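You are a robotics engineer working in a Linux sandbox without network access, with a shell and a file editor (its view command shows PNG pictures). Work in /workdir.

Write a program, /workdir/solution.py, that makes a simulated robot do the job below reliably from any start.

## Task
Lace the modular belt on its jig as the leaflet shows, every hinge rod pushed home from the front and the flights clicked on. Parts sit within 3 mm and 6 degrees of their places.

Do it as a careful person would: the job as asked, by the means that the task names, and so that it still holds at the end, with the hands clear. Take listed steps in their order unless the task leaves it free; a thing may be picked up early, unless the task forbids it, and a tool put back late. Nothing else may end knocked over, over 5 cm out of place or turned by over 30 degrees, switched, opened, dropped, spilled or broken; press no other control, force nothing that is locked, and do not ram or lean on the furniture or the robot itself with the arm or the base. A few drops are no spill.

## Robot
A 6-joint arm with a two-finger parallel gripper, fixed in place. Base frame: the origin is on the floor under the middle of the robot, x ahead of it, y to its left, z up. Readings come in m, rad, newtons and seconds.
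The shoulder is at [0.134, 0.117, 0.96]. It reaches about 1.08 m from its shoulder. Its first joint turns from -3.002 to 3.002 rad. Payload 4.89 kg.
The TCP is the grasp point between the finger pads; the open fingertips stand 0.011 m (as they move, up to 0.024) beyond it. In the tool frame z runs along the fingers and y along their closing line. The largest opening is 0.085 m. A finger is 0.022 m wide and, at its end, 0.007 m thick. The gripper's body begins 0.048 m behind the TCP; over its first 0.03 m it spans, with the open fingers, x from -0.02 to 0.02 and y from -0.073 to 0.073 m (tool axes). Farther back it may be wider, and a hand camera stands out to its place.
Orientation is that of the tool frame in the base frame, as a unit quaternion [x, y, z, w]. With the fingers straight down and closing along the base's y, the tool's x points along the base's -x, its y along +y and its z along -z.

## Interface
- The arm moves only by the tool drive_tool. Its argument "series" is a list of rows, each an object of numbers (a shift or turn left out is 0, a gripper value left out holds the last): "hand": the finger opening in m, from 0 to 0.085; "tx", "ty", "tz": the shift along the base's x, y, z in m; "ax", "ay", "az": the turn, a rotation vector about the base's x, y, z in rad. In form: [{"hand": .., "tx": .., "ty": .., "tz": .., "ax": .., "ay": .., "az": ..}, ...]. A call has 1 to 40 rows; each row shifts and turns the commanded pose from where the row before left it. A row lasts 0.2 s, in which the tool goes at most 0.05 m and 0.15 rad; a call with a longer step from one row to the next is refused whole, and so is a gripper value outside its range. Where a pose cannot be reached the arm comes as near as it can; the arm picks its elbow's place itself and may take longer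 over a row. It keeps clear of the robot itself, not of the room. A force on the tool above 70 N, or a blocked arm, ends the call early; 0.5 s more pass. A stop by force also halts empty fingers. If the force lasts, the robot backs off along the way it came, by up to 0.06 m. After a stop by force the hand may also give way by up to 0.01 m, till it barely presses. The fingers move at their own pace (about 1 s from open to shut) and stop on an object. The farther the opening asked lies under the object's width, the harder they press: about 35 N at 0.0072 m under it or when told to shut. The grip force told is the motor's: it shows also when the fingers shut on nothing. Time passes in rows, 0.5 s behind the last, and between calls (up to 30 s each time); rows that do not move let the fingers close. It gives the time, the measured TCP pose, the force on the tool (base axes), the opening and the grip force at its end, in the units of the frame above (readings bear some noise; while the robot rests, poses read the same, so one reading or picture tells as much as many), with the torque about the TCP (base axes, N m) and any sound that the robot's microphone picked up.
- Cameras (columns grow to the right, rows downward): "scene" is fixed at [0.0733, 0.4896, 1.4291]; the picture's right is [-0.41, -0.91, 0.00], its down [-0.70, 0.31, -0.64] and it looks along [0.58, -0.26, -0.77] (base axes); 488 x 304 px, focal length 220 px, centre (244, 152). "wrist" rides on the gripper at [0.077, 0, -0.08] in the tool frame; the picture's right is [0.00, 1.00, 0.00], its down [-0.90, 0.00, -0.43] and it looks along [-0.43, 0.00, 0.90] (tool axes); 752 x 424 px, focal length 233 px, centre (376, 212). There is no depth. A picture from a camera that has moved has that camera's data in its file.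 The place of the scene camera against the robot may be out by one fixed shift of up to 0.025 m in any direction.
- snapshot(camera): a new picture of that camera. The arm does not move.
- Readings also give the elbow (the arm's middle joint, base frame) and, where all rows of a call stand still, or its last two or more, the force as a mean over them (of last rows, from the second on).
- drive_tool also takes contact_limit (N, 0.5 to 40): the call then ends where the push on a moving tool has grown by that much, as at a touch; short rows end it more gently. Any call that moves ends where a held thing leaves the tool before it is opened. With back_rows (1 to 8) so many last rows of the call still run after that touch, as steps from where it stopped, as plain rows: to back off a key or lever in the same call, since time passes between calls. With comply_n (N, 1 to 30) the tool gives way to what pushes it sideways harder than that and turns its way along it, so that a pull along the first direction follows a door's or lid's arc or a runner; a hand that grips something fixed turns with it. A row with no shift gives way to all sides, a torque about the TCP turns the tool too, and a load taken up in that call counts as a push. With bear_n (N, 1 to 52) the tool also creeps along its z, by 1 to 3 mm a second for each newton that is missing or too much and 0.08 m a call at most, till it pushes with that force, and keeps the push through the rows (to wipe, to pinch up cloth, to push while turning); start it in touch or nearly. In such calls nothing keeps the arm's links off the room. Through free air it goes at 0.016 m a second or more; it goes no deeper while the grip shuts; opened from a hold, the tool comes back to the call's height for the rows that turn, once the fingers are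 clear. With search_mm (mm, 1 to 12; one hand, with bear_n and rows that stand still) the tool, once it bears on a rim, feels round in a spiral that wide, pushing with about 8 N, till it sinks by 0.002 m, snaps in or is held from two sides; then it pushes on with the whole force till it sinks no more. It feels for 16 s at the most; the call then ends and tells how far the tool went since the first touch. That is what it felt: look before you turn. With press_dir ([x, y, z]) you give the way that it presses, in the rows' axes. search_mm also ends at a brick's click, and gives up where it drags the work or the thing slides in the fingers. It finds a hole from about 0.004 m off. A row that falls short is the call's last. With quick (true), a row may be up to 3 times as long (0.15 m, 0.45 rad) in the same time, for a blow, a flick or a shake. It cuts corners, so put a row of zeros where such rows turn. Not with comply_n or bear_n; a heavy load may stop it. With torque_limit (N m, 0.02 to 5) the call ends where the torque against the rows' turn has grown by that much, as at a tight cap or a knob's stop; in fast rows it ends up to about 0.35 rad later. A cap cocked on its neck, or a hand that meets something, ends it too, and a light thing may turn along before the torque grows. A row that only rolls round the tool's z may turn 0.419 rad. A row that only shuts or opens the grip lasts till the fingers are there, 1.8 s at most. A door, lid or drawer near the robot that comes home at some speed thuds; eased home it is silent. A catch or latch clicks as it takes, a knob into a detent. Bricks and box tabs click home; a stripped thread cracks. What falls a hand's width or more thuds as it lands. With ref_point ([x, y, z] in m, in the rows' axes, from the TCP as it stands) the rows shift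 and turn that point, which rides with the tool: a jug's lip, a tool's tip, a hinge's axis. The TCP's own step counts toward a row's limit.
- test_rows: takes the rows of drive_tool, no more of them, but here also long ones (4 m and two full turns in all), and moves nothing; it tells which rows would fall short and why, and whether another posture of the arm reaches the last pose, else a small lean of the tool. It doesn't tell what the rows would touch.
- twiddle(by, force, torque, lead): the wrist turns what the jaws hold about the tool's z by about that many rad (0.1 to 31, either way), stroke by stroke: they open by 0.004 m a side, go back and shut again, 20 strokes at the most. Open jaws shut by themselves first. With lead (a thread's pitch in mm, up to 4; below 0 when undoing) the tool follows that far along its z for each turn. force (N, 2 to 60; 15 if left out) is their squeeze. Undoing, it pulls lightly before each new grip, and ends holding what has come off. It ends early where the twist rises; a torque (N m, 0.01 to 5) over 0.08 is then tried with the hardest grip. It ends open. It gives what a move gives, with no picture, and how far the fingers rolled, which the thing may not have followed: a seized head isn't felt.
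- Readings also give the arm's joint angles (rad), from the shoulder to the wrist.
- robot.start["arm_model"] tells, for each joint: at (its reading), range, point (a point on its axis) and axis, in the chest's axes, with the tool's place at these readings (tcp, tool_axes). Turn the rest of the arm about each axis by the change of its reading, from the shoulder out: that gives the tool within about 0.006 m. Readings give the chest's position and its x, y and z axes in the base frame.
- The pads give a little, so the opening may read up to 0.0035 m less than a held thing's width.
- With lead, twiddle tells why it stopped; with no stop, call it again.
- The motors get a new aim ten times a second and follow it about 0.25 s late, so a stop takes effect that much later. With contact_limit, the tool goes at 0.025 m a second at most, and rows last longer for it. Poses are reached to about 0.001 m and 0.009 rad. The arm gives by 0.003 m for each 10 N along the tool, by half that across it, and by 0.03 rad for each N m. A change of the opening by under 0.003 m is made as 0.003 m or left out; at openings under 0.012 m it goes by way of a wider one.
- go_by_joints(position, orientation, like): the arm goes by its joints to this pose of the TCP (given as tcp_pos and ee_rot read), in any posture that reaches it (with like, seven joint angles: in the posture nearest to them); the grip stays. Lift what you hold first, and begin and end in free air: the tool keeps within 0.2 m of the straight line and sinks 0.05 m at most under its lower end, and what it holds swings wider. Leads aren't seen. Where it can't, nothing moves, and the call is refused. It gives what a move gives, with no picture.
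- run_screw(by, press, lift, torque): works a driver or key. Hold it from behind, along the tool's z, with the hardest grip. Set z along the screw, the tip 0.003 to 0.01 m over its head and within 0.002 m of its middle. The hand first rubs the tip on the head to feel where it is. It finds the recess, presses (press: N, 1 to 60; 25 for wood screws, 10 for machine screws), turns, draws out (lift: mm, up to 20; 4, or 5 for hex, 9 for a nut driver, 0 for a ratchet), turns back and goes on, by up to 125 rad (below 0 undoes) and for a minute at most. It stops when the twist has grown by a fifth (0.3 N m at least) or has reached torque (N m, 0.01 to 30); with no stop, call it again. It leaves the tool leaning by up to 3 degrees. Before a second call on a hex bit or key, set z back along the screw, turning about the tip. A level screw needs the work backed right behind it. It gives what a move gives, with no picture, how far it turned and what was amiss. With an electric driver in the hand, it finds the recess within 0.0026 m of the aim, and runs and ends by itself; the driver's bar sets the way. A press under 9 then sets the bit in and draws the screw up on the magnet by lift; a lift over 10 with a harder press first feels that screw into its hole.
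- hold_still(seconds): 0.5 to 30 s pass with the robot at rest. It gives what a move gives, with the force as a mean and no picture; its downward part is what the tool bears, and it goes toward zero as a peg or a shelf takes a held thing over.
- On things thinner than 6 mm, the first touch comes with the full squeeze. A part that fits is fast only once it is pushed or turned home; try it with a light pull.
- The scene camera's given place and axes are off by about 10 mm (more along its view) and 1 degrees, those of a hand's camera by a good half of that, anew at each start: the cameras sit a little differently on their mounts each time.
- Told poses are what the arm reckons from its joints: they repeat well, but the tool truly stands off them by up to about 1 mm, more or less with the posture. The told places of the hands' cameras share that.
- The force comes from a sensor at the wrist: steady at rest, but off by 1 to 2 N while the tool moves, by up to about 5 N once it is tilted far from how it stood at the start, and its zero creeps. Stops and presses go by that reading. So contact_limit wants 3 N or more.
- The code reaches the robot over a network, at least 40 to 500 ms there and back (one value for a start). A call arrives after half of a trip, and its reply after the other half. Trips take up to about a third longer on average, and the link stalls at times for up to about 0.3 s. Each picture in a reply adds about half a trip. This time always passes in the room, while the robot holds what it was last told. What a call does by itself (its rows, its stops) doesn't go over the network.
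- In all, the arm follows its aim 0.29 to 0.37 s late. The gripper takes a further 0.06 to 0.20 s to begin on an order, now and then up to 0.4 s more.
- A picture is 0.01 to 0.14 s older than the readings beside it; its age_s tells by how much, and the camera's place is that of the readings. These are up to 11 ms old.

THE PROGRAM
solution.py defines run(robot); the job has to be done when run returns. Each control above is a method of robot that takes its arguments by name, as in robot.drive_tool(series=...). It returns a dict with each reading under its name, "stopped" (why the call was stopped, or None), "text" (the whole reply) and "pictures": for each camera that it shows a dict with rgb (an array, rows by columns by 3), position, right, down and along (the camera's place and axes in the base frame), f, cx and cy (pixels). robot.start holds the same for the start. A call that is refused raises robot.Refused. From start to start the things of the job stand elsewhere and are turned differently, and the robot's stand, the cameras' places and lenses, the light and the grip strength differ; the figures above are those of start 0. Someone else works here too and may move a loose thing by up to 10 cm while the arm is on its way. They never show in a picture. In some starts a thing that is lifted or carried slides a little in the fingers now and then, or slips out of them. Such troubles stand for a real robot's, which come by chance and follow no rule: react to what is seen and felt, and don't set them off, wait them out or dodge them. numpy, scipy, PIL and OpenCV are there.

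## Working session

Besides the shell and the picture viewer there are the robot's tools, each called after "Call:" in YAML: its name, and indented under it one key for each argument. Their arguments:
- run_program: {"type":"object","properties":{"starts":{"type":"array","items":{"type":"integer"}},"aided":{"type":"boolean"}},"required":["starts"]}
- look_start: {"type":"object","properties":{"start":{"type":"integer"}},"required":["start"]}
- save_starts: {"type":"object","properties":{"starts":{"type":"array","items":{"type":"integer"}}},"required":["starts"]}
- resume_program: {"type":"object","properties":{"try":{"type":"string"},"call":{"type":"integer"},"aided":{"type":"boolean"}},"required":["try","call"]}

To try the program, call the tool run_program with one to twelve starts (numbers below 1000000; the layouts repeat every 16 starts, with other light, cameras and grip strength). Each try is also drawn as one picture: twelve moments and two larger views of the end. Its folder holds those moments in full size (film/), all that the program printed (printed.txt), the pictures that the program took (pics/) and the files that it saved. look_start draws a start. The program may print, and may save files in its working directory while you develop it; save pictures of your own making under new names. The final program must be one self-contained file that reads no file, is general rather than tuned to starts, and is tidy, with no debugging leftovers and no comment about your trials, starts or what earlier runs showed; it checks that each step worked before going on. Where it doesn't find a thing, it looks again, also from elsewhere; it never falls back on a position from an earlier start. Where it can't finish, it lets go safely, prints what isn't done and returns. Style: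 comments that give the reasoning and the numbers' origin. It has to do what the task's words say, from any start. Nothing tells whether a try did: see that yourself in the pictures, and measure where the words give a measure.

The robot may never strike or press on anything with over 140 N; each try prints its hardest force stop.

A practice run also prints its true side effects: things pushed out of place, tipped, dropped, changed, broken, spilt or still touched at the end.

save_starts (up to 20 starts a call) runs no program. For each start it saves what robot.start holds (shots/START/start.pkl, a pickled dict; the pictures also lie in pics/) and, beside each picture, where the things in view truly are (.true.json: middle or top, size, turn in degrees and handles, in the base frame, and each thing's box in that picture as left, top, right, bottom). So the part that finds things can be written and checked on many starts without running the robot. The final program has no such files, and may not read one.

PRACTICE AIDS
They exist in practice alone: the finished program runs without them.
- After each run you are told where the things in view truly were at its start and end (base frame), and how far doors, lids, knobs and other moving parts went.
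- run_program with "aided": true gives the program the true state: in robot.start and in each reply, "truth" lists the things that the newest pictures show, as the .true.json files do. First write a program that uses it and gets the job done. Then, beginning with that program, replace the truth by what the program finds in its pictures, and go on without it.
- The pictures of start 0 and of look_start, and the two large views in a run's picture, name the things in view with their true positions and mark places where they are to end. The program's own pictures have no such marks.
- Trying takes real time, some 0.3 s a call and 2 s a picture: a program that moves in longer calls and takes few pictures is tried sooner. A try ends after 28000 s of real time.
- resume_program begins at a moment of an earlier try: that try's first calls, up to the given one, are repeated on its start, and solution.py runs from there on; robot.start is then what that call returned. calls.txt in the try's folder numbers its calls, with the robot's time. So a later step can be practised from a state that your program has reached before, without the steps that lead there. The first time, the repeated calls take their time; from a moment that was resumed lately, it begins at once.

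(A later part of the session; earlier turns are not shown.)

```bash
cd /workdir && cat src/d_cell.py src/e_hands.py
```

```text
# --------------------------------------------------------------------- knowing the bench

HEADROOM = 33  # mm; with a route's margin the hand passes over a standing flight it hasn't seen


class Part:
    def __init__(self, shape, T, quality=1.0):
        self.shape, self.pose, self.quality = shape, T, quality

    @property
    def middle(self):
        return apply(self.pose, self.shape.middle)

    @property
    def upright(self):
        return self.shape is ROD or self.pose[2, 2] > 0.9


class Cell:
    """The arm, its camera, and what they have found out about the bench."""

    def __init__(self, robot):
        self.robot, self.arm = robot, Arm(robot)
        self.mount = np.eye(4)  # the wrist camera's true pose, from its told one
        self.jig = self.leaflet = None
        self.loose = []    # parts that lie about
        self.cradles = []  # poses of the rod rest's stretches
        self.belt = set()  # the entries of BELT that are in place
        self.ground = []   # points that are known to lie on the bench
        self.held = None   # the part in the fingers, with its pose in the tool frame

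    @property
    def level(self):
        """The height of the bench top."""
        return BENCH_GUESS if self.jig is None else self.jig[2, 3] - BED_HEIGHT * MM

    def place(self, index):
        return self.jig @ BELT[index][1]

    def fixtures(self):
        """The jig, the belt so far and the leaflet, as (shape, pose)."""
        solids = [] if self.jig is None else [(shape, self.jig) for shape in JIG]
        if self.leaflet is not None:
            solids += [(PLACARD, self.leaflet), (FOOT, self.leaflet @ inv(SHEET_LEAN))]
        return solids + [(BELT[index][0], self.place(index)) for index in self.belt]

    def obstacles(self, without=None, headroom=0):
        solids = self.fixtures() + [(CRADLE, T) for T in self.cradles]
        solids += [(part.shape, part.pose) for part in self.loose if part is not without]
        return Obstacles(self.level + headroom * MM, solids)

    def route(self, goal):
        balls = hand_balls(self.arm.width)
        if self.held:
            balls = np.vstack([balls, part_balls(self.held.shape, self.held.pose)])
        return plan_route(self.arm.pose, goal, self.obstacles(headroom=HEADROOM), balls)

    def travel(self, goal):
        legs = self.route(goal)
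        if legs is None:
            raise Trouble("there is no clear way for the arm")
        self.arm.follow(legs)

    def look(self, slack=3):
        """A new wrist picture, with the hand masked out and `slack` pixels round it."""
        view = View(self.robot.snapshot(camera="wrist")["pictures"]["wrist"], self.mount)
        hand = [apply(self.arm.pose, piece) for piece in hand_pieces(self.arm.width)]
        view.blocked = grow(view.cover(hand), slack)
        return view

    def views(self, stations, slack=3):
        """Yields a picture from each of these tool poses that the arm can get to."""
        for station in stations:
            legs = self.route(station)
            if legs:
                self.arm.follow(legs)
                yield self.look(slack)

    def station(self, x, y, z, heading=90, tilt=0):
        """A tool pose in the jig's frame (mm and degrees); heading 90 looks to the back."""
        return self.jig @ hand_down(np.array([x, y, z]) * MM, heading, tilt)

    def survey(self):
        """Finds the jig and the leaflet, and calibrates the camera's mount."""
        self.arm.grip(WIDE)
        # Uncalibrated, the camera may see its own fingers 14 pixels from where they belong.
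        self.jig = first_found(find_jig(view) for view in self.views(self.overviews(), 14))
        if self.jig is None:
            raise Trouble("the jig is nowhere to be seen")
        self.locate_leaflet(14)
        self.calibrate()
        self.locate_leaflet()
        self.ground = [*apply(self.jig, PLATE.corners),
                       *apply(self.leaflet, grid((-212, 212), [0], [0]))]

    def overviews(self):
        """Poses from which to seek the jig: first toward the bench's wood, then all round.

        They keep to the robot's side of the bench, above the height of the leaflet.
        """
        scene = View(self.robot.start["pictures"]["scene"])
        wood = scene.on_level(np.argwhere(scene.pine)[:, ::-1], BENCH_GUESS) - SHOULDER
        wood = wood[np.hypot(*wood[:, :2].T) < 1.1]
        ahead = bearing(np.median(wood, 0)) if len(wood) else 0
        for tilt, aside in itertools.product((25, 10), (0, 25, -25, 60, -60, 100, -100)):
            spot = apply(turn(z=ahead + aside), [0.53, 0, 0.1]) + SHOULDER
            yield hand_down(spot, ahead + aside, tilt)

    def locate_leaflet(self, slack=3):
        """The leaflet is the one tall thing within the arm's reach."""
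        stations = [self.station(x, -90, 220, tilt=35) for x in (0, -120, 120)]
        seen = first_found(find_leaflet(view, self.jig) for view in self.views(stations, slack))
        if seen is None and self.leaflet is None:
            raise Trouble("the leaflet is nowhere to be seen")
        self.leaflet = self.leaflet if seen is None else seen

    def calibrate(self):
        """Fits the jig's pose and the camera's mount to close pictures from several sides.

        Turning the hand shows the mount's sideways errors, tilting it the one along the tool.
        """
        stations = [self.station(*station) for station in (
            (0, 0, 130, 90), (0, -10, 80, 90, 25), (-40, 0, 80, 180), (-20, 0, 80, 180, -25),
            (0, 20, 80, 90, -25), (20, 0, 80, 0, -25), (40, 0, 80, 0))]
        near = range(-21, 22, 3)
        combs = apply(self.jig, COMB_TOP) + grid(near, near, range(-15, 16, 5))
        yaws = bearing(self.jig[:, 0]) + np.arange(-3, 4)
        sights = [(view, spot_jig(view, combs, yaws)) for view in self.views(stations, 14)]
        sights = [(view, jig) for view, jig in sights if jig is not None]
        if len(sights) < 4:
            raise Trouble("the jig was seen from too few sides to calibrate the camera")
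        # First the mount's shift alone: each sight of the jig is off by it, turned as the
        # camera was. That brings all outlines near enough their edges for one joint fit.
        slopes = np.vstack([np.c_[np.eye(3), -view.camera[:3, :3]] for view, _ in sights])
        offsets = np.concatenate([jig[:3, 3] - self.jig[:3, 3] for _, jig in sights])
        moved = np.linalg.lstsq(np.vstack([slopes, 0.1 * np.eye(6)]), np.r_[offsets, np.zeros(6)],
                                rcond=None)[0]
        guess = pose(self.jig[:3, 3] + moved[:3]) @ turn(z=bearing(sights[0][1][:, 0]))
        for view, _ in sights:
            view.camera = view.camera @ pose(moved[3:])
        fit = Fit([layer for view, _ in sights for layer in jig_layers(view, guess)], guess, guess,
                  (10, 10, 10, 0.1, 0.1, 2), (6, 5, 4, 3, 2, 2, 1.5), (8, 8, 8, 1, 1, 1))
        if fit.support < 0.5:
            raise Trouble("the pictures of the jig do not agree")
        self.jig, self.mount = fit.pose, self.mount @ pose(moved[3:]) @ fit.mount

    def hidden(self, view):
        """The pixels in which no loose part can be told: the hand's and the fixtures'."""
        pieces = [piece for shape, T in self.fixtures() if shape is not PLATE
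                  for piece in placed(shape, T)]
        return view.blocked | grow(view.cover(pieces), 2)

    def missing(self, shape):
        """How many parts of this shape the belt still lacks."""
        return sum(BELT[index][0] is shape for index in range(len(BELT)) if index not in self.belt)

    def note_parts(self, view, shapes):
        """Adds the parts in this picture to the loose ones; the clearer sight of each counts."""
        def wanted(spot):
            # Farther off than 50 degrees from straight down, the next station sees it better.
            off = spot - view.camera[:3, 3]
            return np.hypot(*off[:2]) < -1.2 * off[2] and np.linalg.norm(spot - SHOULDER) < 1.15

        hidden = self.hidden(view)
        for shape in shapes:
            for quality, T in find_parts(view, shape, self.level, hidden, wanted):
                part = Part(shape, T, quality)
                twins = [other for other in self.loose if other.shape is shape
                         and np.linalg.norm(other.middle - part.middle) < 22 * MM]
                if all(other.quality < quality for other in twins):
                    self.loose = [other for other in self.loose if other not in twins] + [part]

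    def take_stock(self):
        """Looks the bench over, outward from the jig, until all missing parts have been seen."""
        def best(shape):
            parts = [part for part in self.loose if part.shape is shape]
            return sorted(parts, key=lambda part: -part.quality)[:self.missing(shape)]

        self.arm.grip(WIDE)
        self.loose = []
        shapes = [shape for shape in RESTS if self.missing(shape)]
        stations = [self.station(*station) for station in (
            (0, -50, 150), (260, -60, 140), (240, 120, 150, 90, 15), (0, 110, 150, 90, 15),
            (-280, -30, 150), (-260, 120, 150, 90, 25), (-450, 0, 150, 130, 15),
            (400, -130, 130), (130, 40, 110), (-140, 40, 110), (-140, -150, 150))]
        for view in self.views(stations):
            self.note_parts(view, shapes)
            if all(sum(part.quality > 0.6 for part in best(shape)) == self.missing(shape)
                   for shape in shapes):
                break
        self.loose = [part for shape in shapes for part in best(shape)]
        self.ground += [part.middle for part in self.loose if part.quality > 0.7]
        self.cradles += [part.pose for part in self.loose if part.shape is ROD
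                         and part.middle[2] > self.level + 12 * MM]

    def inspect(self, part):
        """Measures a loose part afresh from where the hand is; it may have been moved."""
        view = self.look()
        hidden = self.hidden(view)
        fit = settle(view, part.shape, part.pose, hidden)
        sights = [(merit(view, part.shape, fit, hidden), fit.pose)]
        sights += find_parts(view, part.shape, self.level, hidden,
                             lambda spot: np.hypot(*(spot - part.middle)[:2]) < 20 * MM)
        part.quality, part.pose = max(sights, key=lambda sight: sight[0])
        if part.quality < 0.6:
            raise Trouble(f"a {part.shape.name} is no longer where it was")


def first_found(results):
    return next((result for result in results if result is not None), None)


# ----------------------------------------------------------------------- handling parts

HOVER = 43  # mm over a grasp: the part is in full view, and once lifted it clears the rest
SNUG = 1.4  # mm that the fingers keep from other things; sight and arm err by about 1 mm


class Grasp:
    """A way to take a part: the tool's pose, the opening on the way down, the width held."""

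    def __init__(self, tool, opening, width, cost):
        self.tool, self.opening, self.width, self.cost = tool, opening * MM, width * MM, cost


def pinch(spot, heading, tilt, lift, width):
    """The tool's pose that centres over a spot what the pads have within 14 mm of it.

    The fingertips' lowest edge, when they are `width` mm apart, stays `lift` mm over the spot.
    """
    attitude = hand_down((0, 0, 0), heading, tilt)
    pad = apply(attitude, grid(range(-11, 12), [0], finger_length(width * MM) - np.arange(30)))
    lowest = pad[:, 2].min()
    x, y, _ = pad[pad[:, 2] < lowest + (14 - lift) * MM].mean(0)
    return pose(spot + [-x, -y, lift * MM - lowest]) @ attitude


def grasps(part, level, direct):
    """Ways to take a part, the best first.

    The direct ones come from straight above and suit the belt. The others may lean, so as to
    reach farther or to stand a flight up, or take a module by its knuckles.
    """
    def under(point, height=level):
        return np.r_[apply(part.pose, np.array(point) * MM)[:2], height]

    across, found = bearing(part.pose[:, 1]), []
    if part.shape is ROD:
        # By the head, with the pads' front edge 1.5 mm short of its face, so that the head
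        # meets the belt first. For the belt, the camera has to be on the head's side.
        spot = under((0, -12.5 if direct else -6, 0), max(part.pose[2, 3] - 9 * MM, level))
        for side, tilt in [(0, 0)] if direct else itertools.product((0, 180), (0, -25, 25)):
            tool = pinch(spot, across + side, tilt, 2, 11.2)
            found += [Grasp(tool, opening, 11.2, abs(tilt) - opening) for opening in (22, 17)]
    else:
        sides = (-90, 90) if direct or part.shape is FLIGHT else (-90, 90, 0, 180)
        tilts = [0] if direct else (-70, -64, -50, -42, -34, -25, -15, 0, 15, 25, 34, 40)
        rises = [7] if part.upright else (7, 12, 16, 20)
        # The higher lift clears the jig's plate, which is 6 mm thick.
        for side, tilt, lift, rise in itertools.product(sides, tilts, (2.2, 8), rises):
            width = 56 if side % 180 else 54
            tool = pinch(under((0, 0, rise)), across + side, tilt, lift, width)
            cost = (abs(tilt) / 5 + 2 * lift + rise / 4 + 5 * (56 - width)
                    + abs(Posture(tool).roll) / 10)
            found += [Grasp(tool, opening, width, cost - opening / 4) for opening in (72, 63)]
    return sorted(found, key=lambda grasp: grasp.cost)


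def fits(obstacles, tool, openings):
    """Whether the hand can come down from the hover to this pose, and open and shut there."""
    return Posture(tool).possible and all(
        obstacles.room(raised(tool, rise), hand_balls(opening)) > SNUG
        for rise in (0, HOVER, HOVER / 2) for opening in openings)


class Hands(Cell):
    """Taking parts up and putting them down."""

    def direct_grasp(self, part, obstacles):
        """A grasp with which the part can go straight to the belt, or None."""
        return first_found(grasp for grasp in grasps(part, self.level, True) if part.upright
                           and fits(obstacles, grasp.tool, (grasp.opening, grasp.width)))

    def free_spots(self, part, near):
        """Places on the bench with room for a part and the open fingers, the nearest first."""
        others = self.obstacles(without=part, headroom=-100)
        bounds = cv2.convexHull(np.float32(self.ground)[:, :2].copy())
        spots = apply(self.jig, grid(range(-440, 441, 40), range(-140, 221, 40), [-BED_HEIGHT]))
        spots = [spot for spot in spots if cv2.pointPolygonTest(bounds, spot[:2].tolist(), False) > 0
                 and others.gap(np.r_[spot, 58 * MM][None]) > 0
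                 and Posture(hand_down(spot + 0.15 * UP, bearing(spot))).possible]
        return sorted(spots, key=lambda spot: np.linalg.norm(spot - near))

    def landing(self, held, opening, rest, spots, obstacles):
        """Where a held part can be set down in this rest: (tool's pose, part's pose) or None."""
        balls = hand_balls(opening)
        lowest = min((apply(rest @ inv(held.pose), hand[:, :3])[:, 2] - hand[:, 3]).min()
                     for hand in (balls, hand_balls(opening - 12 * MM))) / MM
        # Where the fingers would touch the bench first, the part may fall the last bit.
        fall = max(0, SNUG + 0.1 - lowest)
        if fall > 3.5:
            return None
        yaws = bearing(self.jig[:, 0]) + np.array([0, 30, -30, 60, -60, 90])
        for spot, yaw, back in itertools.product(spots, yaws, (0, 180)):
            end = Part(held.shape, pose(spot) @ turn(z=yaw + back) @ rest)
            tool = raised(end.pose @ inv(held.pose), fall)
            if fits(obstacles, tool, [opening]) and (not end.upright
                                                     or self.direct_grasp(end, obstacles)):
                return tool, end.pose
        return None

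    def plan_grasp(self, part):
        """How to take a part, and whether it can then go straight to the belt.

        One that lies too far off, hemmed in or on its side is first set down somewhere better.
        """
        obstacles = self.obstacles(without=part)
        grasp = self.direct_grasp(part, obstacles)
        if grasp:
            return grasp, True
        spots = self.free_spots(part, part.middle)
        usable = [grasp for grasp in grasps(part, self.level, False)
                  if fits(obstacles, grasp.tool, (grasp.opening, grasp.width))]
        for rest, grasp in itertools.product(RESTS[part.shape], usable):
            held = Part(part.shape, inv(grasp.tool) @ part.pose)
            if self.landing(held, grasp.opening, rest, spots, obstacles):
                return grasp, False
        raise Trouble(f"a {part.shape.name} lies where the fingers cannot get at it")

    def pick(self, part):
        """Takes a part up; True if it is held so that it can go straight to the belt."""
        grasp, direct = self.plan_grasp(part)
        for _ in range(2):
            hover = raised(grasp.tool, HOVER)
            self.travel(hover)
            self.arm.grip(grasp.opening)
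            self.inspect(part)
            grasp, direct = self.plan_grasp(part)
            if within(hover, raised(grasp.tool, HOVER), 10, 10):
                break
        else:
            self.travel(raised(grasp.tool, HOVER))
        self.arm.grip(grasp.opening)
        self.arm.move(raised(grasp.tool, HOVER), 1.2)
        if self.arm.feel(grasp.tool, 5, 4) > 2.5:
            raise Trouble(f"the fingers met something on their way to a {part.shape.name}")
        self.arm.move(grasp.tool, 1.2)
        self.arm.grip(0)
        if abs(self.arm.width - grasp.width) > 3 * MM:
            raise Trouble(f"the fingers did not close on the {part.shape.name} as they should")
        # The pads centre the part and square it up, but along them it stays where it lay.
        x, _, z = misfit(self.arm.pose, grasp.tool)[0]
        self.held = Part(part.shape, shift(x, 0, z) @ inv(grasp.tool) @ part.pose)
        self.loose.remove(part)
        self.arm.move(raised(grasp.tool, HOVER))
        return direct

    def check_held(self):
        """Looks whether the part still sits in the fingers as it was taken.

        One picture tells the part's pitch between the pads only to some 3 degrees, which is
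        worse than the grasp does; so a free fit counts only where it is clearly the better.
        """
        view, tool, shape = self.look(), self.arm.pose, self.held.shape
        # The camera looks along the gap between the fingers, so they hide nothing of it.
        layers = [(view, shape, np.zeros_like(view.blocked))]
        guess, pads = tool @ self.held.pose, tool @ shift(z=15)
        steady = Fit(layers, guess, pads, (0.3, 0.2, 0.1, 0.1, 0.1, 0.3), (2, 2, 1.5))
        slid = max((Fit(layers, guess, pads, (6, 0.3, 6, 0.3, 12, 0.5), start=(x, 0, z, 0, pitch, 0))
                    for x, z, pitch in ((0, 0, 0), (5, 0, 0), (-5, 0, 0), (0, 5, 0),
                                        (0, 2, 12), (0, 2, -12))), key=lambda fit: fit.count)
        self.fits = steady, slid
        if slid.count < 1.25 * steady.count + 10 and steady.support > 0.35:
            self.held.pose = inv(tool) @ steady.pose
            return
        if slid.support > 0.35:
            self.held.pose = inv(tool) @ slid.pose
        raise Trouble(f"a {shape.name} has slid in the fingers")

    def let_go(self, opening):
        self.arm.grip(opening)
        self.held = None
        self.arm.move(raised(self.arm.pose, HOVER))

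    def put_down(self):
        """Sets the held part down on a free spot, upright if the arm can manage that."""
        held, opening, obstacles = self.held, self.arm.width + 12 * MM, self.obstacles()
        spots = self.free_spots(None, self.arm.pose[:3, 3])
        landing = first_found(self.landing(held, opening, rest, spots, obstacles)
                              for rest in RESTS[held.shape])
        if landing is None:
            raise Trouble(f"there is no room to put a {held.shape.name} down")
        tool, end = landing
        self.travel(raised(tool, HOVER + 3))
        if self.arm.feel(raised(tool, -1), 4, 2) > 15:
            raise Trouble("something lies on the spot that was free")
        self.let_go(opening)
        self.loose.append(Part(held.shape, end))
```

```bash
cd /workdir && cat src/f_job.py dev/hook.py dev/off.py
```

```text
# ------------------------------------------------------------------------------- the job

class Job(Hands):
    """The leaflet's steps. Each leaves the hand empty and clear, or raises Trouble."""

    def approach(self, place, lead):
        """Brings the held part to `lead` (a shift) from its place; gives the tool's goal."""
        self.travel(lead @ place @ inv(self.held.pose))
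        self.check_held()
        return place @ inv(self.held.pose)

    def lay_module(self, index):
        goal = self.approach(self.place(index), shift(z=32))
        # From 14 mm up, its knuckles run between those of the last module.
        self.arm.move(raised(goal, 17), 0.5)
        if self.arm.feel(raised(goal, -4), 6, 1) - 4 > 1.8:
            self.arm.search(-UP, 10)
        if self.arm.pose[2, 3] - goal[2, 3] > 2.5 * MM:
            self.arm.move(raised(goal, 32))
            raise Trouble("a module does not go down over its tooth")
        self.let_go(68 * MM)

    def push_rod(self, index):
        inward = self.jig[:3, 1]
        # The rod is 56 mm long, so its point starts 4 mm before the belt.
        back = pose(-60 * MM * inward)
        goal = self.approach(self.place(index), raised(back, 28))
        if self.arm.feel(back @ goal, 5, 4) > 2.5:
            raise Trouble("something lies before the belt")
        self.arm.move(back @ goal, 0.5)
        short = self.arm.feel(pose(8 * MM * inward) @ goal, 35, 2) - 8
        if short > 3:
            self.arm.move(back @ goal)
            raise Trouble("a rod does not go through its hinge")
        self.let_go(22 * MM)

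    def click_flight(self, index):
        # A flight is the same either way round.
        place = min((self.place(index), self.place(index) @ turn(z=180)),
                    key=lambda T: abs(Posture(T @ inv(self.held.pose)).roll))
        goal = self.approach(place, shift(z=25))
        self.arm.move(raised(goal, 8), 0.5)
        snaps = self.arm.snaps
        self.arm.feel(raised(goal, -14), 35, 1)
        if self.arm.snaps == snaps:
            self.arm.move(raised(goal, 25))
            raise Trouble("a flight does not click on")
        self.let_go(68 * MM)

    def fit_part(self, index):
        shape = BELT[index][0]
        while True:
            parts = [part for part in self.loose if part.shape is shape]
            if not parts:
                raise Trouble(f"no {shape.name} is to be seen")
            part = min(parts, key=lambda part: (not self.direct_grasp(part, self.obstacles(part)),
                                                np.linalg.norm(part.middle - self.place(index)[:3, 3])))
            if self.pick(part):
                break
            self.put_down()
        {ROD: self.push_rod, FLIGHT: self.click_flight}.get(shape, self.lay_module)(index)
        self.belt.add(index)
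        self.look()

    def recover(self):
        if self.held and self.arm.width > 5 * MM:
            self.arm.move(raised(self.arm.pose, 20))
            self.put_down()
        else:
            self.held = None
            self.look()
            self.arm.grip(min(self.arm.width + 10 * MM, WIDE))
            self.arm.move(raised(self.arm.pose, HOVER))
        self.take_stock()


def run(robot):
    job = Job(robot)
    job.survey()
    job.take_stock()
    troubles = 0
    for index in range(len(BELT)):
        while index not in job.belt:
            try:
                job.fit_part(index)
            except Trouble as trouble:
                troubles += 1
                if troubles > 5:
                    raise
                job.recover()
    job.arm.grip(WIDE)
    for view in job.views([job.station(0, -40, 110), job.station(0, -150, 200)]):
        pass


# ======================================================= practice only: logging and state
import pickle, time, traceback, json as _json
np.set_printoptions(suppress=True, linewidth=200, precision=2)
NAMES = {'plain belt module': PLAIN, 'studded belt module': STUDDED, 'hinge rod': ROD, 'belt flight': FLIGHT}
SHAPES = {s.name: s for s in RESTS}
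LOG = dict(calls=0, pics=0, truth=None, job=None, depth=0)

LOGFILE = open('log.txt', 'w')
def say(*a):
    print(f"[{LOG['calls']}]" + '  ' * LOG['depth'], *a, flush=True, file=LOGFILE)

def jrel(T):
    job = LOG['job']
    if job is None or job.jig is None:
        return f"{T[:3, 3] * 1e3}"
    L = inv(job.jig) @ T
    return f"{(L[:3, 3] * 1e3).round(1)}"

class Spy:
    def __init__(self, robot):
        self.r, self.start = robot, robot.start
    def snapshot(self, camera):
        r = self.r.snapshot(camera=camera); LOG['calls'] += 1; LOG['pics'] += 1
        if 'truth' in r: LOG['truth'] = r['truth']
        job = LOG['job']
        if job is not None:
            pickle.dump(dict(state=state_of(job), tool=job.arm.pose, width=job.arm.width, truth=r.get('truth'),
                             pic={k: v for k, v in r['pictures'][camera].items() if k != 'rgb'}, n=LOG['pics']), open(f"s{LOG['calls']:03d}.pkl", 'wb'))
        say('snap')
        return r
    def drive_tool(self, series, **kw):
        r = self.r.drive_tool(series=series, **kw); LOG['calls'] += 1
        extra = [l for l in r['text'].split('\n') if l.split(':')[0] not in ('t', 'tcp_pos', 'ee_rot', 'force', 'ft_torque', 'grip_width', 'grasp_force', 'joint angles', 'elbow', 'chest position', 'chest axes', 'truth', 'mean force', "joints allow a turn about the tool's z of")]
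        T = pose(r['tcp_pos']); job = LOG['job']
        F = np.array(r['force']) if job is None or job.jig is None else np.array(r['force']) @ job.jig[:3, :3]
        say(f"drive{len(series)} {kw or ''} t={r['t']} p={jrel(T)} F={F.round(1)} w={r['grip_width'] * 1e3:.1f}/{r['grasp_force']}", ' | '.join(extra).replace(': the force on the tool changed by as much as was asked; the commanded pose now lies on the row\'s line, as far along as the tool got', '')[:400], {k: v for k, v in r.items() if k not in self.start and k not in ('truth', 'mean force', "joints allow a turn about the tool's z of")} or '')
        return r
    def __getattr__(self, k):
        return getattr(self.r, k)

def state_of(job):
    d = {k: v for k, v in job.__dict__.items() if k not in ('robot', 'arm', 'loose', 'held', 'fits')}
    d['loose'] = [(p.shape.name, p.pose, p.quality) for p in job.loose]
    d['held'] = job.held and (job.held.shape.name, job.held.pose, job.held.quality)
    return d

def restore(job, d):
    job.__dict__.update(d)
    job.loose = [Part(SHAPES[n], T, q) for n, T, q in d['loose']]
    job.held = d['held'] and Part(SHAPES[d['held'][0]], *d['held'][1:])

def versus(part):
    th = LOG['truth']
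    if th is None: return ''
    th = th['things'] if isinstance(th, dict) else th
    o = min([t for t in th if NAMES.get(t['name']) is part.shape], key=lambda t: np.linalg.norm(t['centre'] - part.middle), default=None)
    return '' if o is None else f"err {(part.middle - o['centre']) * 1e3} yaw {(bearing(part.pose[:, 1]) - 90 - o['yaw'] + 180) % 360 - 180:.1f} tilt {o.get('tilt')}"

def tell(part):
    return f"{part.shape.name} q={part.quality:.2f} at {jrel(pose(part.middle))} yaw {bearing(part.pose[:, 1]) - 90:.1f} tilt {np.arccos(np.clip(part.pose[2, 2], -1, 1)) / DEG:.0f}"

def trace(cls, name, after=None):
    if not hasattr(cls, name): return
    f = getattr(cls, name)
    def g(self, *a, **k):
        say('>', name, *[tell(x) if isinstance(x, Part) else x for x in a if isinstance(x, (int, float, str, Part))]); LOG['depth'] += 1
        before = self.held.pose.copy() if getattr(self, 'held', None) else None
        t0 = time.process_time()
        try:
            out = f(self, *a, **k)
            if after: after(self, out, before, *a)
            return out
        except Trouble as e:
            say('!! Trouble in', name, ':', e); raise
        finally:
            LOG['depth'] -= 1
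    setattr(cls, name, g)

def _held(s, o, before, *a):
    if s.held:
        d = s.held.pose @ inv(before); c = apply(before, s.held.shape.middle)
        P = Part(s.held.shape, s.arm.pose @ s.held.pose)
        say(f"held q={s.held.quality:.2f} moved {(apply(d, c) - c) * 1e3} rot {rotvec(d) / DEG}", versus(P))
trace(Job, 'calibrate', lambda s, o, b: say('jig', s.jig[:3, 3] * 1e3, bearing(s.jig[:, 0]), 'mount', s.mount[:3, 3] * 1e3, rotvec(s.mount) / DEG))
trace(Job, 'locate_leaflet', lambda s, o, b, *a: say('leaflet', jrel(s.leaflet), bearing(s.leaflet[:, 0])))
trace(Job, 'take_stock', lambda s, o, b, *a: [say(tell(p)) for p in s.loose])
trace(Job, 'inspect', lambda s, o, b, p, *a: say(tell(p), versus(p)))
_ch = Job.check_held
def _check_held(self):
    try:
        _ch(self)
    finally:
        a, b = self.fits
        say(f"held: steady {a.count}/{a.support:.2f} {a.moved} slid {b.count}/{b.support:.2f} {b.moved}", versus(Part(self.held.shape, self.arm.pose @ self.held.pose)))
Job.check_held = _check_held
for _n in ('survey', 'pick', 'lay_module', 'push_rod', 'click_flight', 'fit_part', 'let_go', 'restage', 'put_down', 'check', 'check_belt', 'recover', 'finish'):
    trace(Job, _n)
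_init = Job.__init__
def _new_init(self, robot):
    _init(self, robot); LOG['job'] = self
Job.__init__ = _new_init
_run = run
def run(robot):
    t0 = time.process_time()
    try:
        _run(Spy(robot))
    except Exception:
        say(traceback.format_exc()); print(traceback.format_exc()[-200:])
    print('cpu', time.process_time() - t0, 'calls', LOG['calls'], 'pics', LOG['pics'])
# offline access to a run's pictures with the program's state
import sys,glob,os,pickle; sys.path.insert(0,'/workdir/dev')
from util import pk,json,Image,cam
exec(''.join(open(f).read() for f in sorted(glob.glob('/workdir/src/[a-z]_*.py'))))
np.set_printoptions(suppress=True,linewidth=200,precision=2)
SHAPES={s.name:s for s in RESTS}
NAMES = {'plain belt module': PLAIN, 'studded belt module': STUDDED, 'hinge rod': ROD, 'belt flight': FLIGHT}
class FakeArm:
    pass
def rundir(r): return r if isinstance(r,str) else glob.glob(f'/workdir/runs/{r:03d}_*')[0]
def load(r,call,slack=3):
    r=rundir(r); d=pk(f'{r}/s{call:03d}.pkl')
    fs=sorted(f for f in glob.glob(f'{r}/pics/*_wrist.png'))
    best=min(fs,key=lambda f:(round(float(np.linalg.norm(np.array(json.load(open(f[:-4]+'.json'))['position'])-d['pic']['position'])),4),abs(int(os.path.basename(f).split('_')[0])-d['n'])))
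    pic=dict(d['pic']); pic['rgb']=np.array(Image.open(best).convert('RGB'))
    job=Job.__new__(Job); job.__dict__.update(d['state'])
    job.loose=[Part(SHAPES[n],T,q) for n,T,q in d['state']['loose']]
    h=d['state']['held']; job.held=h and Part(SHAPES[h[0]],*h[1:])
    job.arm=FakeArm(); job.arm.pose=d['tool']; job.arm.width=d['width']
    v=View(pic,job.mount); v.blocked=grow(v.cover([apply(d['tool'],p) for p in hand_pieces(d['width'])]),slack)
    v.raw=pic['rgb']; v.truth=d['truth']; v.file=best
    job.look=lambda *a:v
    return job,v
def draw(v,items=(),box=None,k=3,mask=None,edges=True):
    box=box or (0,0,752,424)
    im=v.raw.copy()
    if mask is not None: im[mask>0]=(im[mask>0]*0.7+[60,0,60]).astype(np.uint8)
    im=cv2.resize(im[box[1]:box[3],box[0]:box[2]],None,fx=k,fy=k,interpolation=cv2.INTER_CUBIC)
    for shape,T in items:
        pts,px,n=outline(v,inv(v.camera)@T,shape,v.blocked if mask is None else mask)
        if not len(px): continue
        off,good=find_edges(v,shape.colour,px,n,2)
        for p,o,g,nn in zip(px,off,good,n):
            q=((p+0.5-box[:2])*k-0.5).round().astype(int); cv2.circle(im,tuple(int(a) for a in q),1,(0,255,0) if g and abs(o)<0.8 else (255,255,0) if g else (255,0,0),-1)
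    return im[::-1,::-1].copy()
def save(ims,cols,out='/tmp/a.png',labels=None):
    ims=list(ims)
    if labels:
        for im,l in zip(ims,labels): cv2.putText(im,str(l),(4,16),0,0.55,(0,0,0),3); cv2.putText(im,str(l),(4,16),0,0.55,(255,255,255),1)
    while len(ims)%cols: ims.append(np.zeros_like(ims[0]))
    Image.fromarray(np.vstack([np.hstack(ims[i:i+cols]) for i in range(0,len(ims),cols)])).save(out)
```

```bash
cd /workdir && ls runs runs/013_start2 | head -80; ls shots/2 shots/2/pics; cat shots/2/pics/*scene.true.json | head -60
```

```text
runs:
002_start12
003_start0
004_start0
005_start0
006_start0
007_start0
008_start0
009_start0
010_start0
011_start0
011_start2
012_start2
012_start7
013_start1
013_start10
013_start11
013_start15
013_start2
013_start3
013_start4
013_start5
013_start6
013_start7
013_start8
013_start9

runs/013_start2:
calls.txt
film
film.png
pics
printed.txt
s002.pkl
s004.pkl
s006.pkl
s008.pkl
s010.pkl
s012.pkl
s014.pkl
s016.pkl
s018.pkl
s020.pkl
s022.pkl
s024.pkl
s026.pkl
s028.pkl
s030.pkl
s032.pkl
s034.pkl
s036.pkl
s038.pkl
s040.pkl
s042.pkl
s044.pkl
s046.pkl
s049.pkl
s054.pkl
s062.pkl
s065.pkl
s070.pkl
s077.pkl
s080.pkl
s085.pkl
s092.pkl
s095.pkl
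s102.pkl
s109.pkl
s110.pkl
s115.pkl
s117.pkl
s119.pkl
s121.pkl
s123.pkl
s125.pkl
s127.pkl
s129.pkl
s131.pkl
s133.pkl
s135.pkl
shots/2:
pics
start.pkl

shots/2/pics:
000_scene.json
000_scene.png
000_scene.true.json
000_wrist.json
000_wrist.png
000_wrist.true.json
{"time_s": 0.0, "things": [{"name": "plain belt module", "centre": [0.29, 0.85, 0.747], "size": [0.054, 0.056, 0.014], "yaw": 114.0, "tilt": 0, "foot_top_z": [0.74, 0.754], "box": [153, 147, 173, 166]}, {"name": "studded belt module", "centre": [0.395, 0.532, 0.75], "size": [0.054, 0.056, 0.02], "yaw": -151.0, "tilt": 0, "foot_top_z": [0.74, 0.759], "box": [230, 93, 248, 110]}, {"name": "plain belt module", "centre": [0.311, 0.596, 0.747], "size": [0.054, 0.056, 0.014], "yaw": -86.0, "tilt": 0, "foot_top_z": [0.74, 0.754], "box": [221, 116, 239, 134]}, {"name": "studded belt module", "centre": [0.513, 0.697, 0.75], "size": [0.054, 0.056, 0.02], "yaw": 179.0, "tilt": 0, "foot_top_z": [0.74, 0.759], "box": [178, 81, 195, 97]}, {"name": "plain belt module", "centre": [0.527, 0.912, 0.747], "size": [0.054, 0.056, 0.014], "yaw": -4.0, "tilt": 0, "foot_top_z": [0.74, 0.754], "box": [121, 95, 139, 111]}, {"name": "studded belt module", "centre": [0.628, 0.617, 0.75], "size": [0.054, 0.056, 0.02], "yaw": 114.0, "tilt": 0, "foot_top_z": [0.74, 0.759], "box": [187, 50, 205, 66]}, {"name": "plain belt module", "centre": [0.344, 0.97, 0.747], "size": [0.054, 0.056, 0.014], "yaw": -87.0, "tilt": 0, "foot_top_z": [0.74, 0.754], "box": [118, 143, 137, 162]}, {"name": "hinge rod", "centre": [0.641, 0.374, 0.759], "size": [0.011, 0.069, 0.011], "yaw": -71.0, "tilt": 0, "foot_top_z": [0.753, 0.764], "box": [247, 28, 259, 41]}, {"name": "hinge rod", "centre": [0.674, 0.278, 0.759], "size": [0.011, 0.069, 0.011], "yaw": -71.0, "tilt":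 0, "foot_top_z": [0.753, 0.764], "box": [266, 15, 278, 27]}, {"name": "belt flight", "centre": [0.781, 0.549, 0.758], "size": [0.02, 0.056, 0.037], "yaw": -15.0, "tilt": 0, "foot_top_z": [0.74, 0.777], "box": [193, 15, 208, 27]}, {"name": "belt flight", "centre": [0.698, 0.516, 0.758], "size": [0.02, 0.056, 0.037], "yaw": -57.0, "tilt": 0, "foot_top_z": [0.74, 0.777], "box": [208, 26, 222, 42]}, {"name": "belt flight", "centre": [0.815, 0.47, 0.758], "size": [0.02, 0.056, 0.037], "yaw": -67.0, "tilt": 0, "foot_top_z": [0.74, 0.777], "box": [210, 0, 223, 17]}]}
```

```bash
cd /workdir && cat dev/t2.py dev/t3.py dev/util.py; grep -n "left the tool" -B12 -A6 runs/013_start3/printed.txt | cut -c1-260 | head -80
```

```text
# offline: can every part of every layout be planned for?
exec(open('/workdir/dev/off.py').read())
import time
JIGS={0:(0.510,0.438),1:(.363,.506),2:(.511,.569),4:(.468,.397),5:(.51,.514),6:(.429,.512),7:(.469,.619),8:(.431,.587),9:(.29,.502),10:(.44,.577),12:(.435,.51),13:(.473,.467),14:(.436,.44),15:(.507,.444)}
for s,j in JIGS.items():
    job=Job.__new__(Job); job.jig=pose([*j,0.764])@turn(z=-45); job.leaflet=job.jig@shift(20,255,-24)@SHEET_LEAN
    job.belt=set(); job.cradles=[]; job.loose=[]; job.held=None
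    th=[]
    for c in ('scene','wrist'):
        for t in json.load(open(f'/workdir/shots/{s}/pics/000_{c}.true.json'))['things']:
            if t['name'] in NAMES and not any(o['name']==t['name'] and o['centre']==t['centre'] for o in th): th.append(t)
    for t in th:
        sh=NAMES[t['name']]; rest=CRADLED_ROD if sh is ROD else RESTS[sh][t['tilt']>20]
        job.loose.append(Part(sh,pose([*t['centre'][:2],0.74])@turn(z=t['yaw'])@rest))
    job.cradles=[p.pose for p in job.loose if p.shape is ROD]
    job.ground=[*apply(job.jig,PLATE.corners),*apply(job.leaflet,grid((-212,212),[0],[0]))]+[p.middle for p in job.loose]
    out=[]; t0=time.time()
    for i,(sh,_) in enumerate(BELT):
        for k in range(4):
            parts=[p for p in job.loose if p.shape is sh]
            if not parts: break
            part=min(parts,key=lambda part:(not job.direct_grasp(part,job.obstacles(part)),np.linalg.norm(part.middle-job.place(i)[:3,3])))
            try: g,d=job.plan_grasp(part)
            except Trouble as e: out.append(f'{i}:FAIL r={np.hypot(*(part.middle-SHOULDER)[:2]):.3f}'); job.loose.remove(part); break
            job.loose.remove(part); held=Part(sh,inv(g.tool)@part.pose)
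            tilt=np.arcsin(g.tool[2,0])/DEG
            if d:
                if g.opening<0.07 and sh is not ROD or g.tool[2,3]>0.766 and sh is not ROD: out.append(f'{i}:o{g.opening*1e3:.0f}z{(g.tool[2,3]-.74)*1e3:.0f}')
                break
            spots=job.free_spots(None,g.tool[:3,3])
            tool,end=first_found(job.landing(held,g.width+0.012,r,spots,job.obstacles()) for r in RESTS[sh])
            out.append(f'{i}:[r{np.hypot(*(part.middle-SHOULDER)[:2]):.2f} t{-tilt:.0f} w{g.width*1e3:.0f} ->t{-np.arcsin(tool[2,0])/DEG:.0f} up{end[2,2]:.0f} {(apply(inv(job.jig),end[:3,3])[:2]*1e3).round()}]')
            job.loose.append(Part(sh,end))
        job.belt.add(i)
    print(s,f'{time.time()-t0:.1f}s',' '.join(out),flush=True)
exec(open('/workdir/dev/off.py').read())
class R: pass
for s in range(16):
    r=R(); r.start=pk(f'/workdir/shots/{s}/start.pkl'); job=Job(r)
    out=[]
    for T in list(job.overviews())[:7]:
        legs=job.route(T); out.append(f'{bearing(T[:3,3]-SHOULDER):.0f}:'+('-' if legs is None else str(sum(map(len,legs)))))
    print(s,Posture(job.arm.pose).possible,out)
import json, pickle, numpy as np, cv2
from PIL import Image
def cam(path):
    c=json.load(open(path.replace('.png','.json')))
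    c={k:(np.array(v) if isinstance(v,list) else v) for k,v in c.items()}
    c['rgb']=np.array(Image.open(path).convert('RGB'))
    return c
def ray(c,u,v):
    d=c['along']+c['right']*(u-c['cx'])/c['f']+c['down']*(v-c['cy'])/c['f']
    return d/np.linalg.norm(d)
def onplane(c,u,v,z):
    d=ray(c,u,v); return c['position']+d*(z-c['position'][2])/d[2]
def proj(c,P):
    P=np.asarray(P)-c['position']; z=P@c['along']
    return np.stack([c['cx']+c['f']*(P@c['right'])/z, c['cy']+c['f']*(P@c['down'])/z],-1)
def tri(obs):
    A=np.zeros((3,3));b=np.zeros(3)
    for c,u,v in obs:
        d=ray(c,u,v);M=np.eye(3)-np.outer(d,d);A+=M;b+=M@c['position']
    return np.linalg.solve(A,b)
def zoom(path,box,k,out,grid=0):
    im=Image.open(path).convert('RGB').crop(box)
    im=im.resize((im.width*k,im.height*k),Image.LANCZOS)
    if grid:
        from PIL import ImageDraw
        d=ImageDraw.Draw(im)
        for x in range((box[0]//grid+1)*grid,box[2],grid):
            d.line([((x-box[0])*k,0),((x-box[0])*k,8)],fill=(255,0,0)); d.text(((x-box[0])*k+2,8),str(x),fill=(255,0,0))
        for y in range((box[1]//grid+1)*grid,box[3],grid):
            d.line([(0,(y-box[1])*k),(8,(y-box[1])*k)],fill=(255,0,0)); d.text((10,(y-box[1])*k-4),str(y),fill=(255,0,0))
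    im.save(out)
def pk(path):
    return pickle.load(open(path,'rb'))
def sheet(paths,out,cols=2,box=None,k=1.0,rot=True):
    ims=[]
    for p in paths:
        im=Image.fromarray(pk(p)['pic']['rgb']) if p.endswith('.pkl') else Image.open(p).convert('RGB')
        if box: im=im.crop(box)
        if rot: im=im.rotate(180)
        if k!=1: im=im.resize((int(im.width*k),int(im.height*k)),Image.LANCZOS)
        ims.append(im)
    W,H=ims[0].size; o=Image.new('RGB',(W*cols,H*((len(ims)+cols-1)//cols)))
    for i,im in enumerate(ims): o.paste(im,((i%cols)*W,(i//cols)*H))
    o.save(out)
78-[46] > fit_part 1
79-[46]   > pick studded module q=0.93 at [-148.2  -81.4  -13.7] yaw -32.6 tilt 0
80-[47]     drive8  t=92.8 p=[-148.   -80.6   47. ] F=[ 0.2  0.2 -0.8] w=68.5/0.0  
81-[48]     drive3  t=94.2 p=[-148.   -80.6   46.9] F=[ 0.4  0.5 -0.5] w=72.4/0.0  
82-[48]     > inspect studded module q=0.93 at [-148.2  -81.4  -13.7] yaw -32.6 tilt 0
83-[49]       snap
84-[49]       studded module q=0.94 at [-147.8  -81.4  -13.6] yaw -32.7 tilt 1 err [1.59 0.42 1.44] yaw 0.3 tilt 0
85-[50]     drive11 {'contact_limit': 5} t=97.4 p=[-148.5  -81.7    4.3] F=[ 0.4  0.6 -0.5] w=72.4/0.1  
86-[51]     drive3  t=99.4 p=[-148.5  -81.7    4.5] F=[ 0.6  0.7 -0.4] w=56.0/43.4  
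87-[52]     drive5  t=101.3 p=[-148.6  -81.6   47. ] F=[ 1.   0.1 -1.4] w=56.0/42.7  
88-[53]     drive3  t=102.7 p=[-147.7  -81.3   46.9] F=[ 0.4  0.6 -1. ] w=56.0/43.5  
89-[53]   > lay_module 1
90:[54]     drive9  t=104.2 p=[-124.9  -53.3   59.9] F=[ 0.2  0.4 -0.5] w=12.5/0.6 stopped in row 5: the held thing left the tool; the commanded pose is now the measured one {'stopped in row 5': 'the held thing left the tool; the commanded pose is now the meas
91-[54]     !! Trouble in lay_module : a part slipped out of the fingers
92-[54]   !! Trouble in fit_part : a part slipped out of the fingers
93-[54] > recover
94-[55]   drive4  t=105.8 p=[-124.5  -53.3   79.6] F=[ 0.3  0.6 -0.8] w=0.0/34.5  
95-[55]   > put_down
96-[56]     drive7  t=108.0 p=[-81.  -99.7  50.1] F=[ 0.7  1.  -0.7] w=0.0/34.6  
--
170-[99]       drive3  t=202.7 p=[-41.1  -0.2  22.7] F=[ 0.6  0.6 -0.3] w=68.5/0.1  
171-[100]       drive5  t=204.4 p=[-41.8  -0.3  65.8] F=[ 0.4  1.  -1.6] w=68.5/0.1  
172-[101]   snap
173-[101] > fit_part 3
174-[101]   > pick studded module q=0.85 at [-303.3  159.5  -14.3] yaw -247.7 tilt 0
175-[102]     drive14  t=208.2 p=[-302.6  159.5   41. ] F=[ 0.8  0.8 -0.8] w=68.5/0.0  
176-[103]     drive3  t=209.6 p=[-302.7  159.4   41. ] F=[ 0.6  0.8 -0.5] w=72.4/0.0  
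177-[103]     > inspect studded module q=0.85 at [-303.3  159.5  -14.3] yaw -247.7 tilt 0
178-[104]       snap
179-[104]       studded module q=0.91 at [-302.8  158.6  -13.6] yaw -247.7 tilt 1 err [ 0.58 -0.25  1.56] yaw 0.3 tilt 0
180-[105]     drive11 {'contact_limit': 5} t=212.9 p=[-303.6  158.6   -2. ] F=[ 0.4  0.5 -0.3] w=72.4/0.1  
181-[106]     drive3  t=214.9 p=[-303.6  158.6   -1.9] F=[ 0.4  0.6 -0.1] w=56.0/42.6  
182:[107]     drive5  t=216.3 p=[-303.4  158.8   41.1] F=[ 0.8  1.2 -1.1] w=43.3/1.0 stopped in row 5: the held thing left the tool; the commanded pose is now the measured one {'stopped in row 5': 'the held thing left the tool; the commanded pose is now the me
183-[107]     !! Trouble in pick : a part slipped out of the fingers
184-[107]   !! Trouble in fit_part : a part slipped out of the fingers
185-[107] > recover
186-[108]   drive4  t=217.8 p=[-303.4  158.7   61.4] F=[ 1.   0.8 -0.7] w=0.0/34.9  
187-[108]   > put_down
188-[108]     !! Trouble in put_down : there is no room to put a studded module down
```

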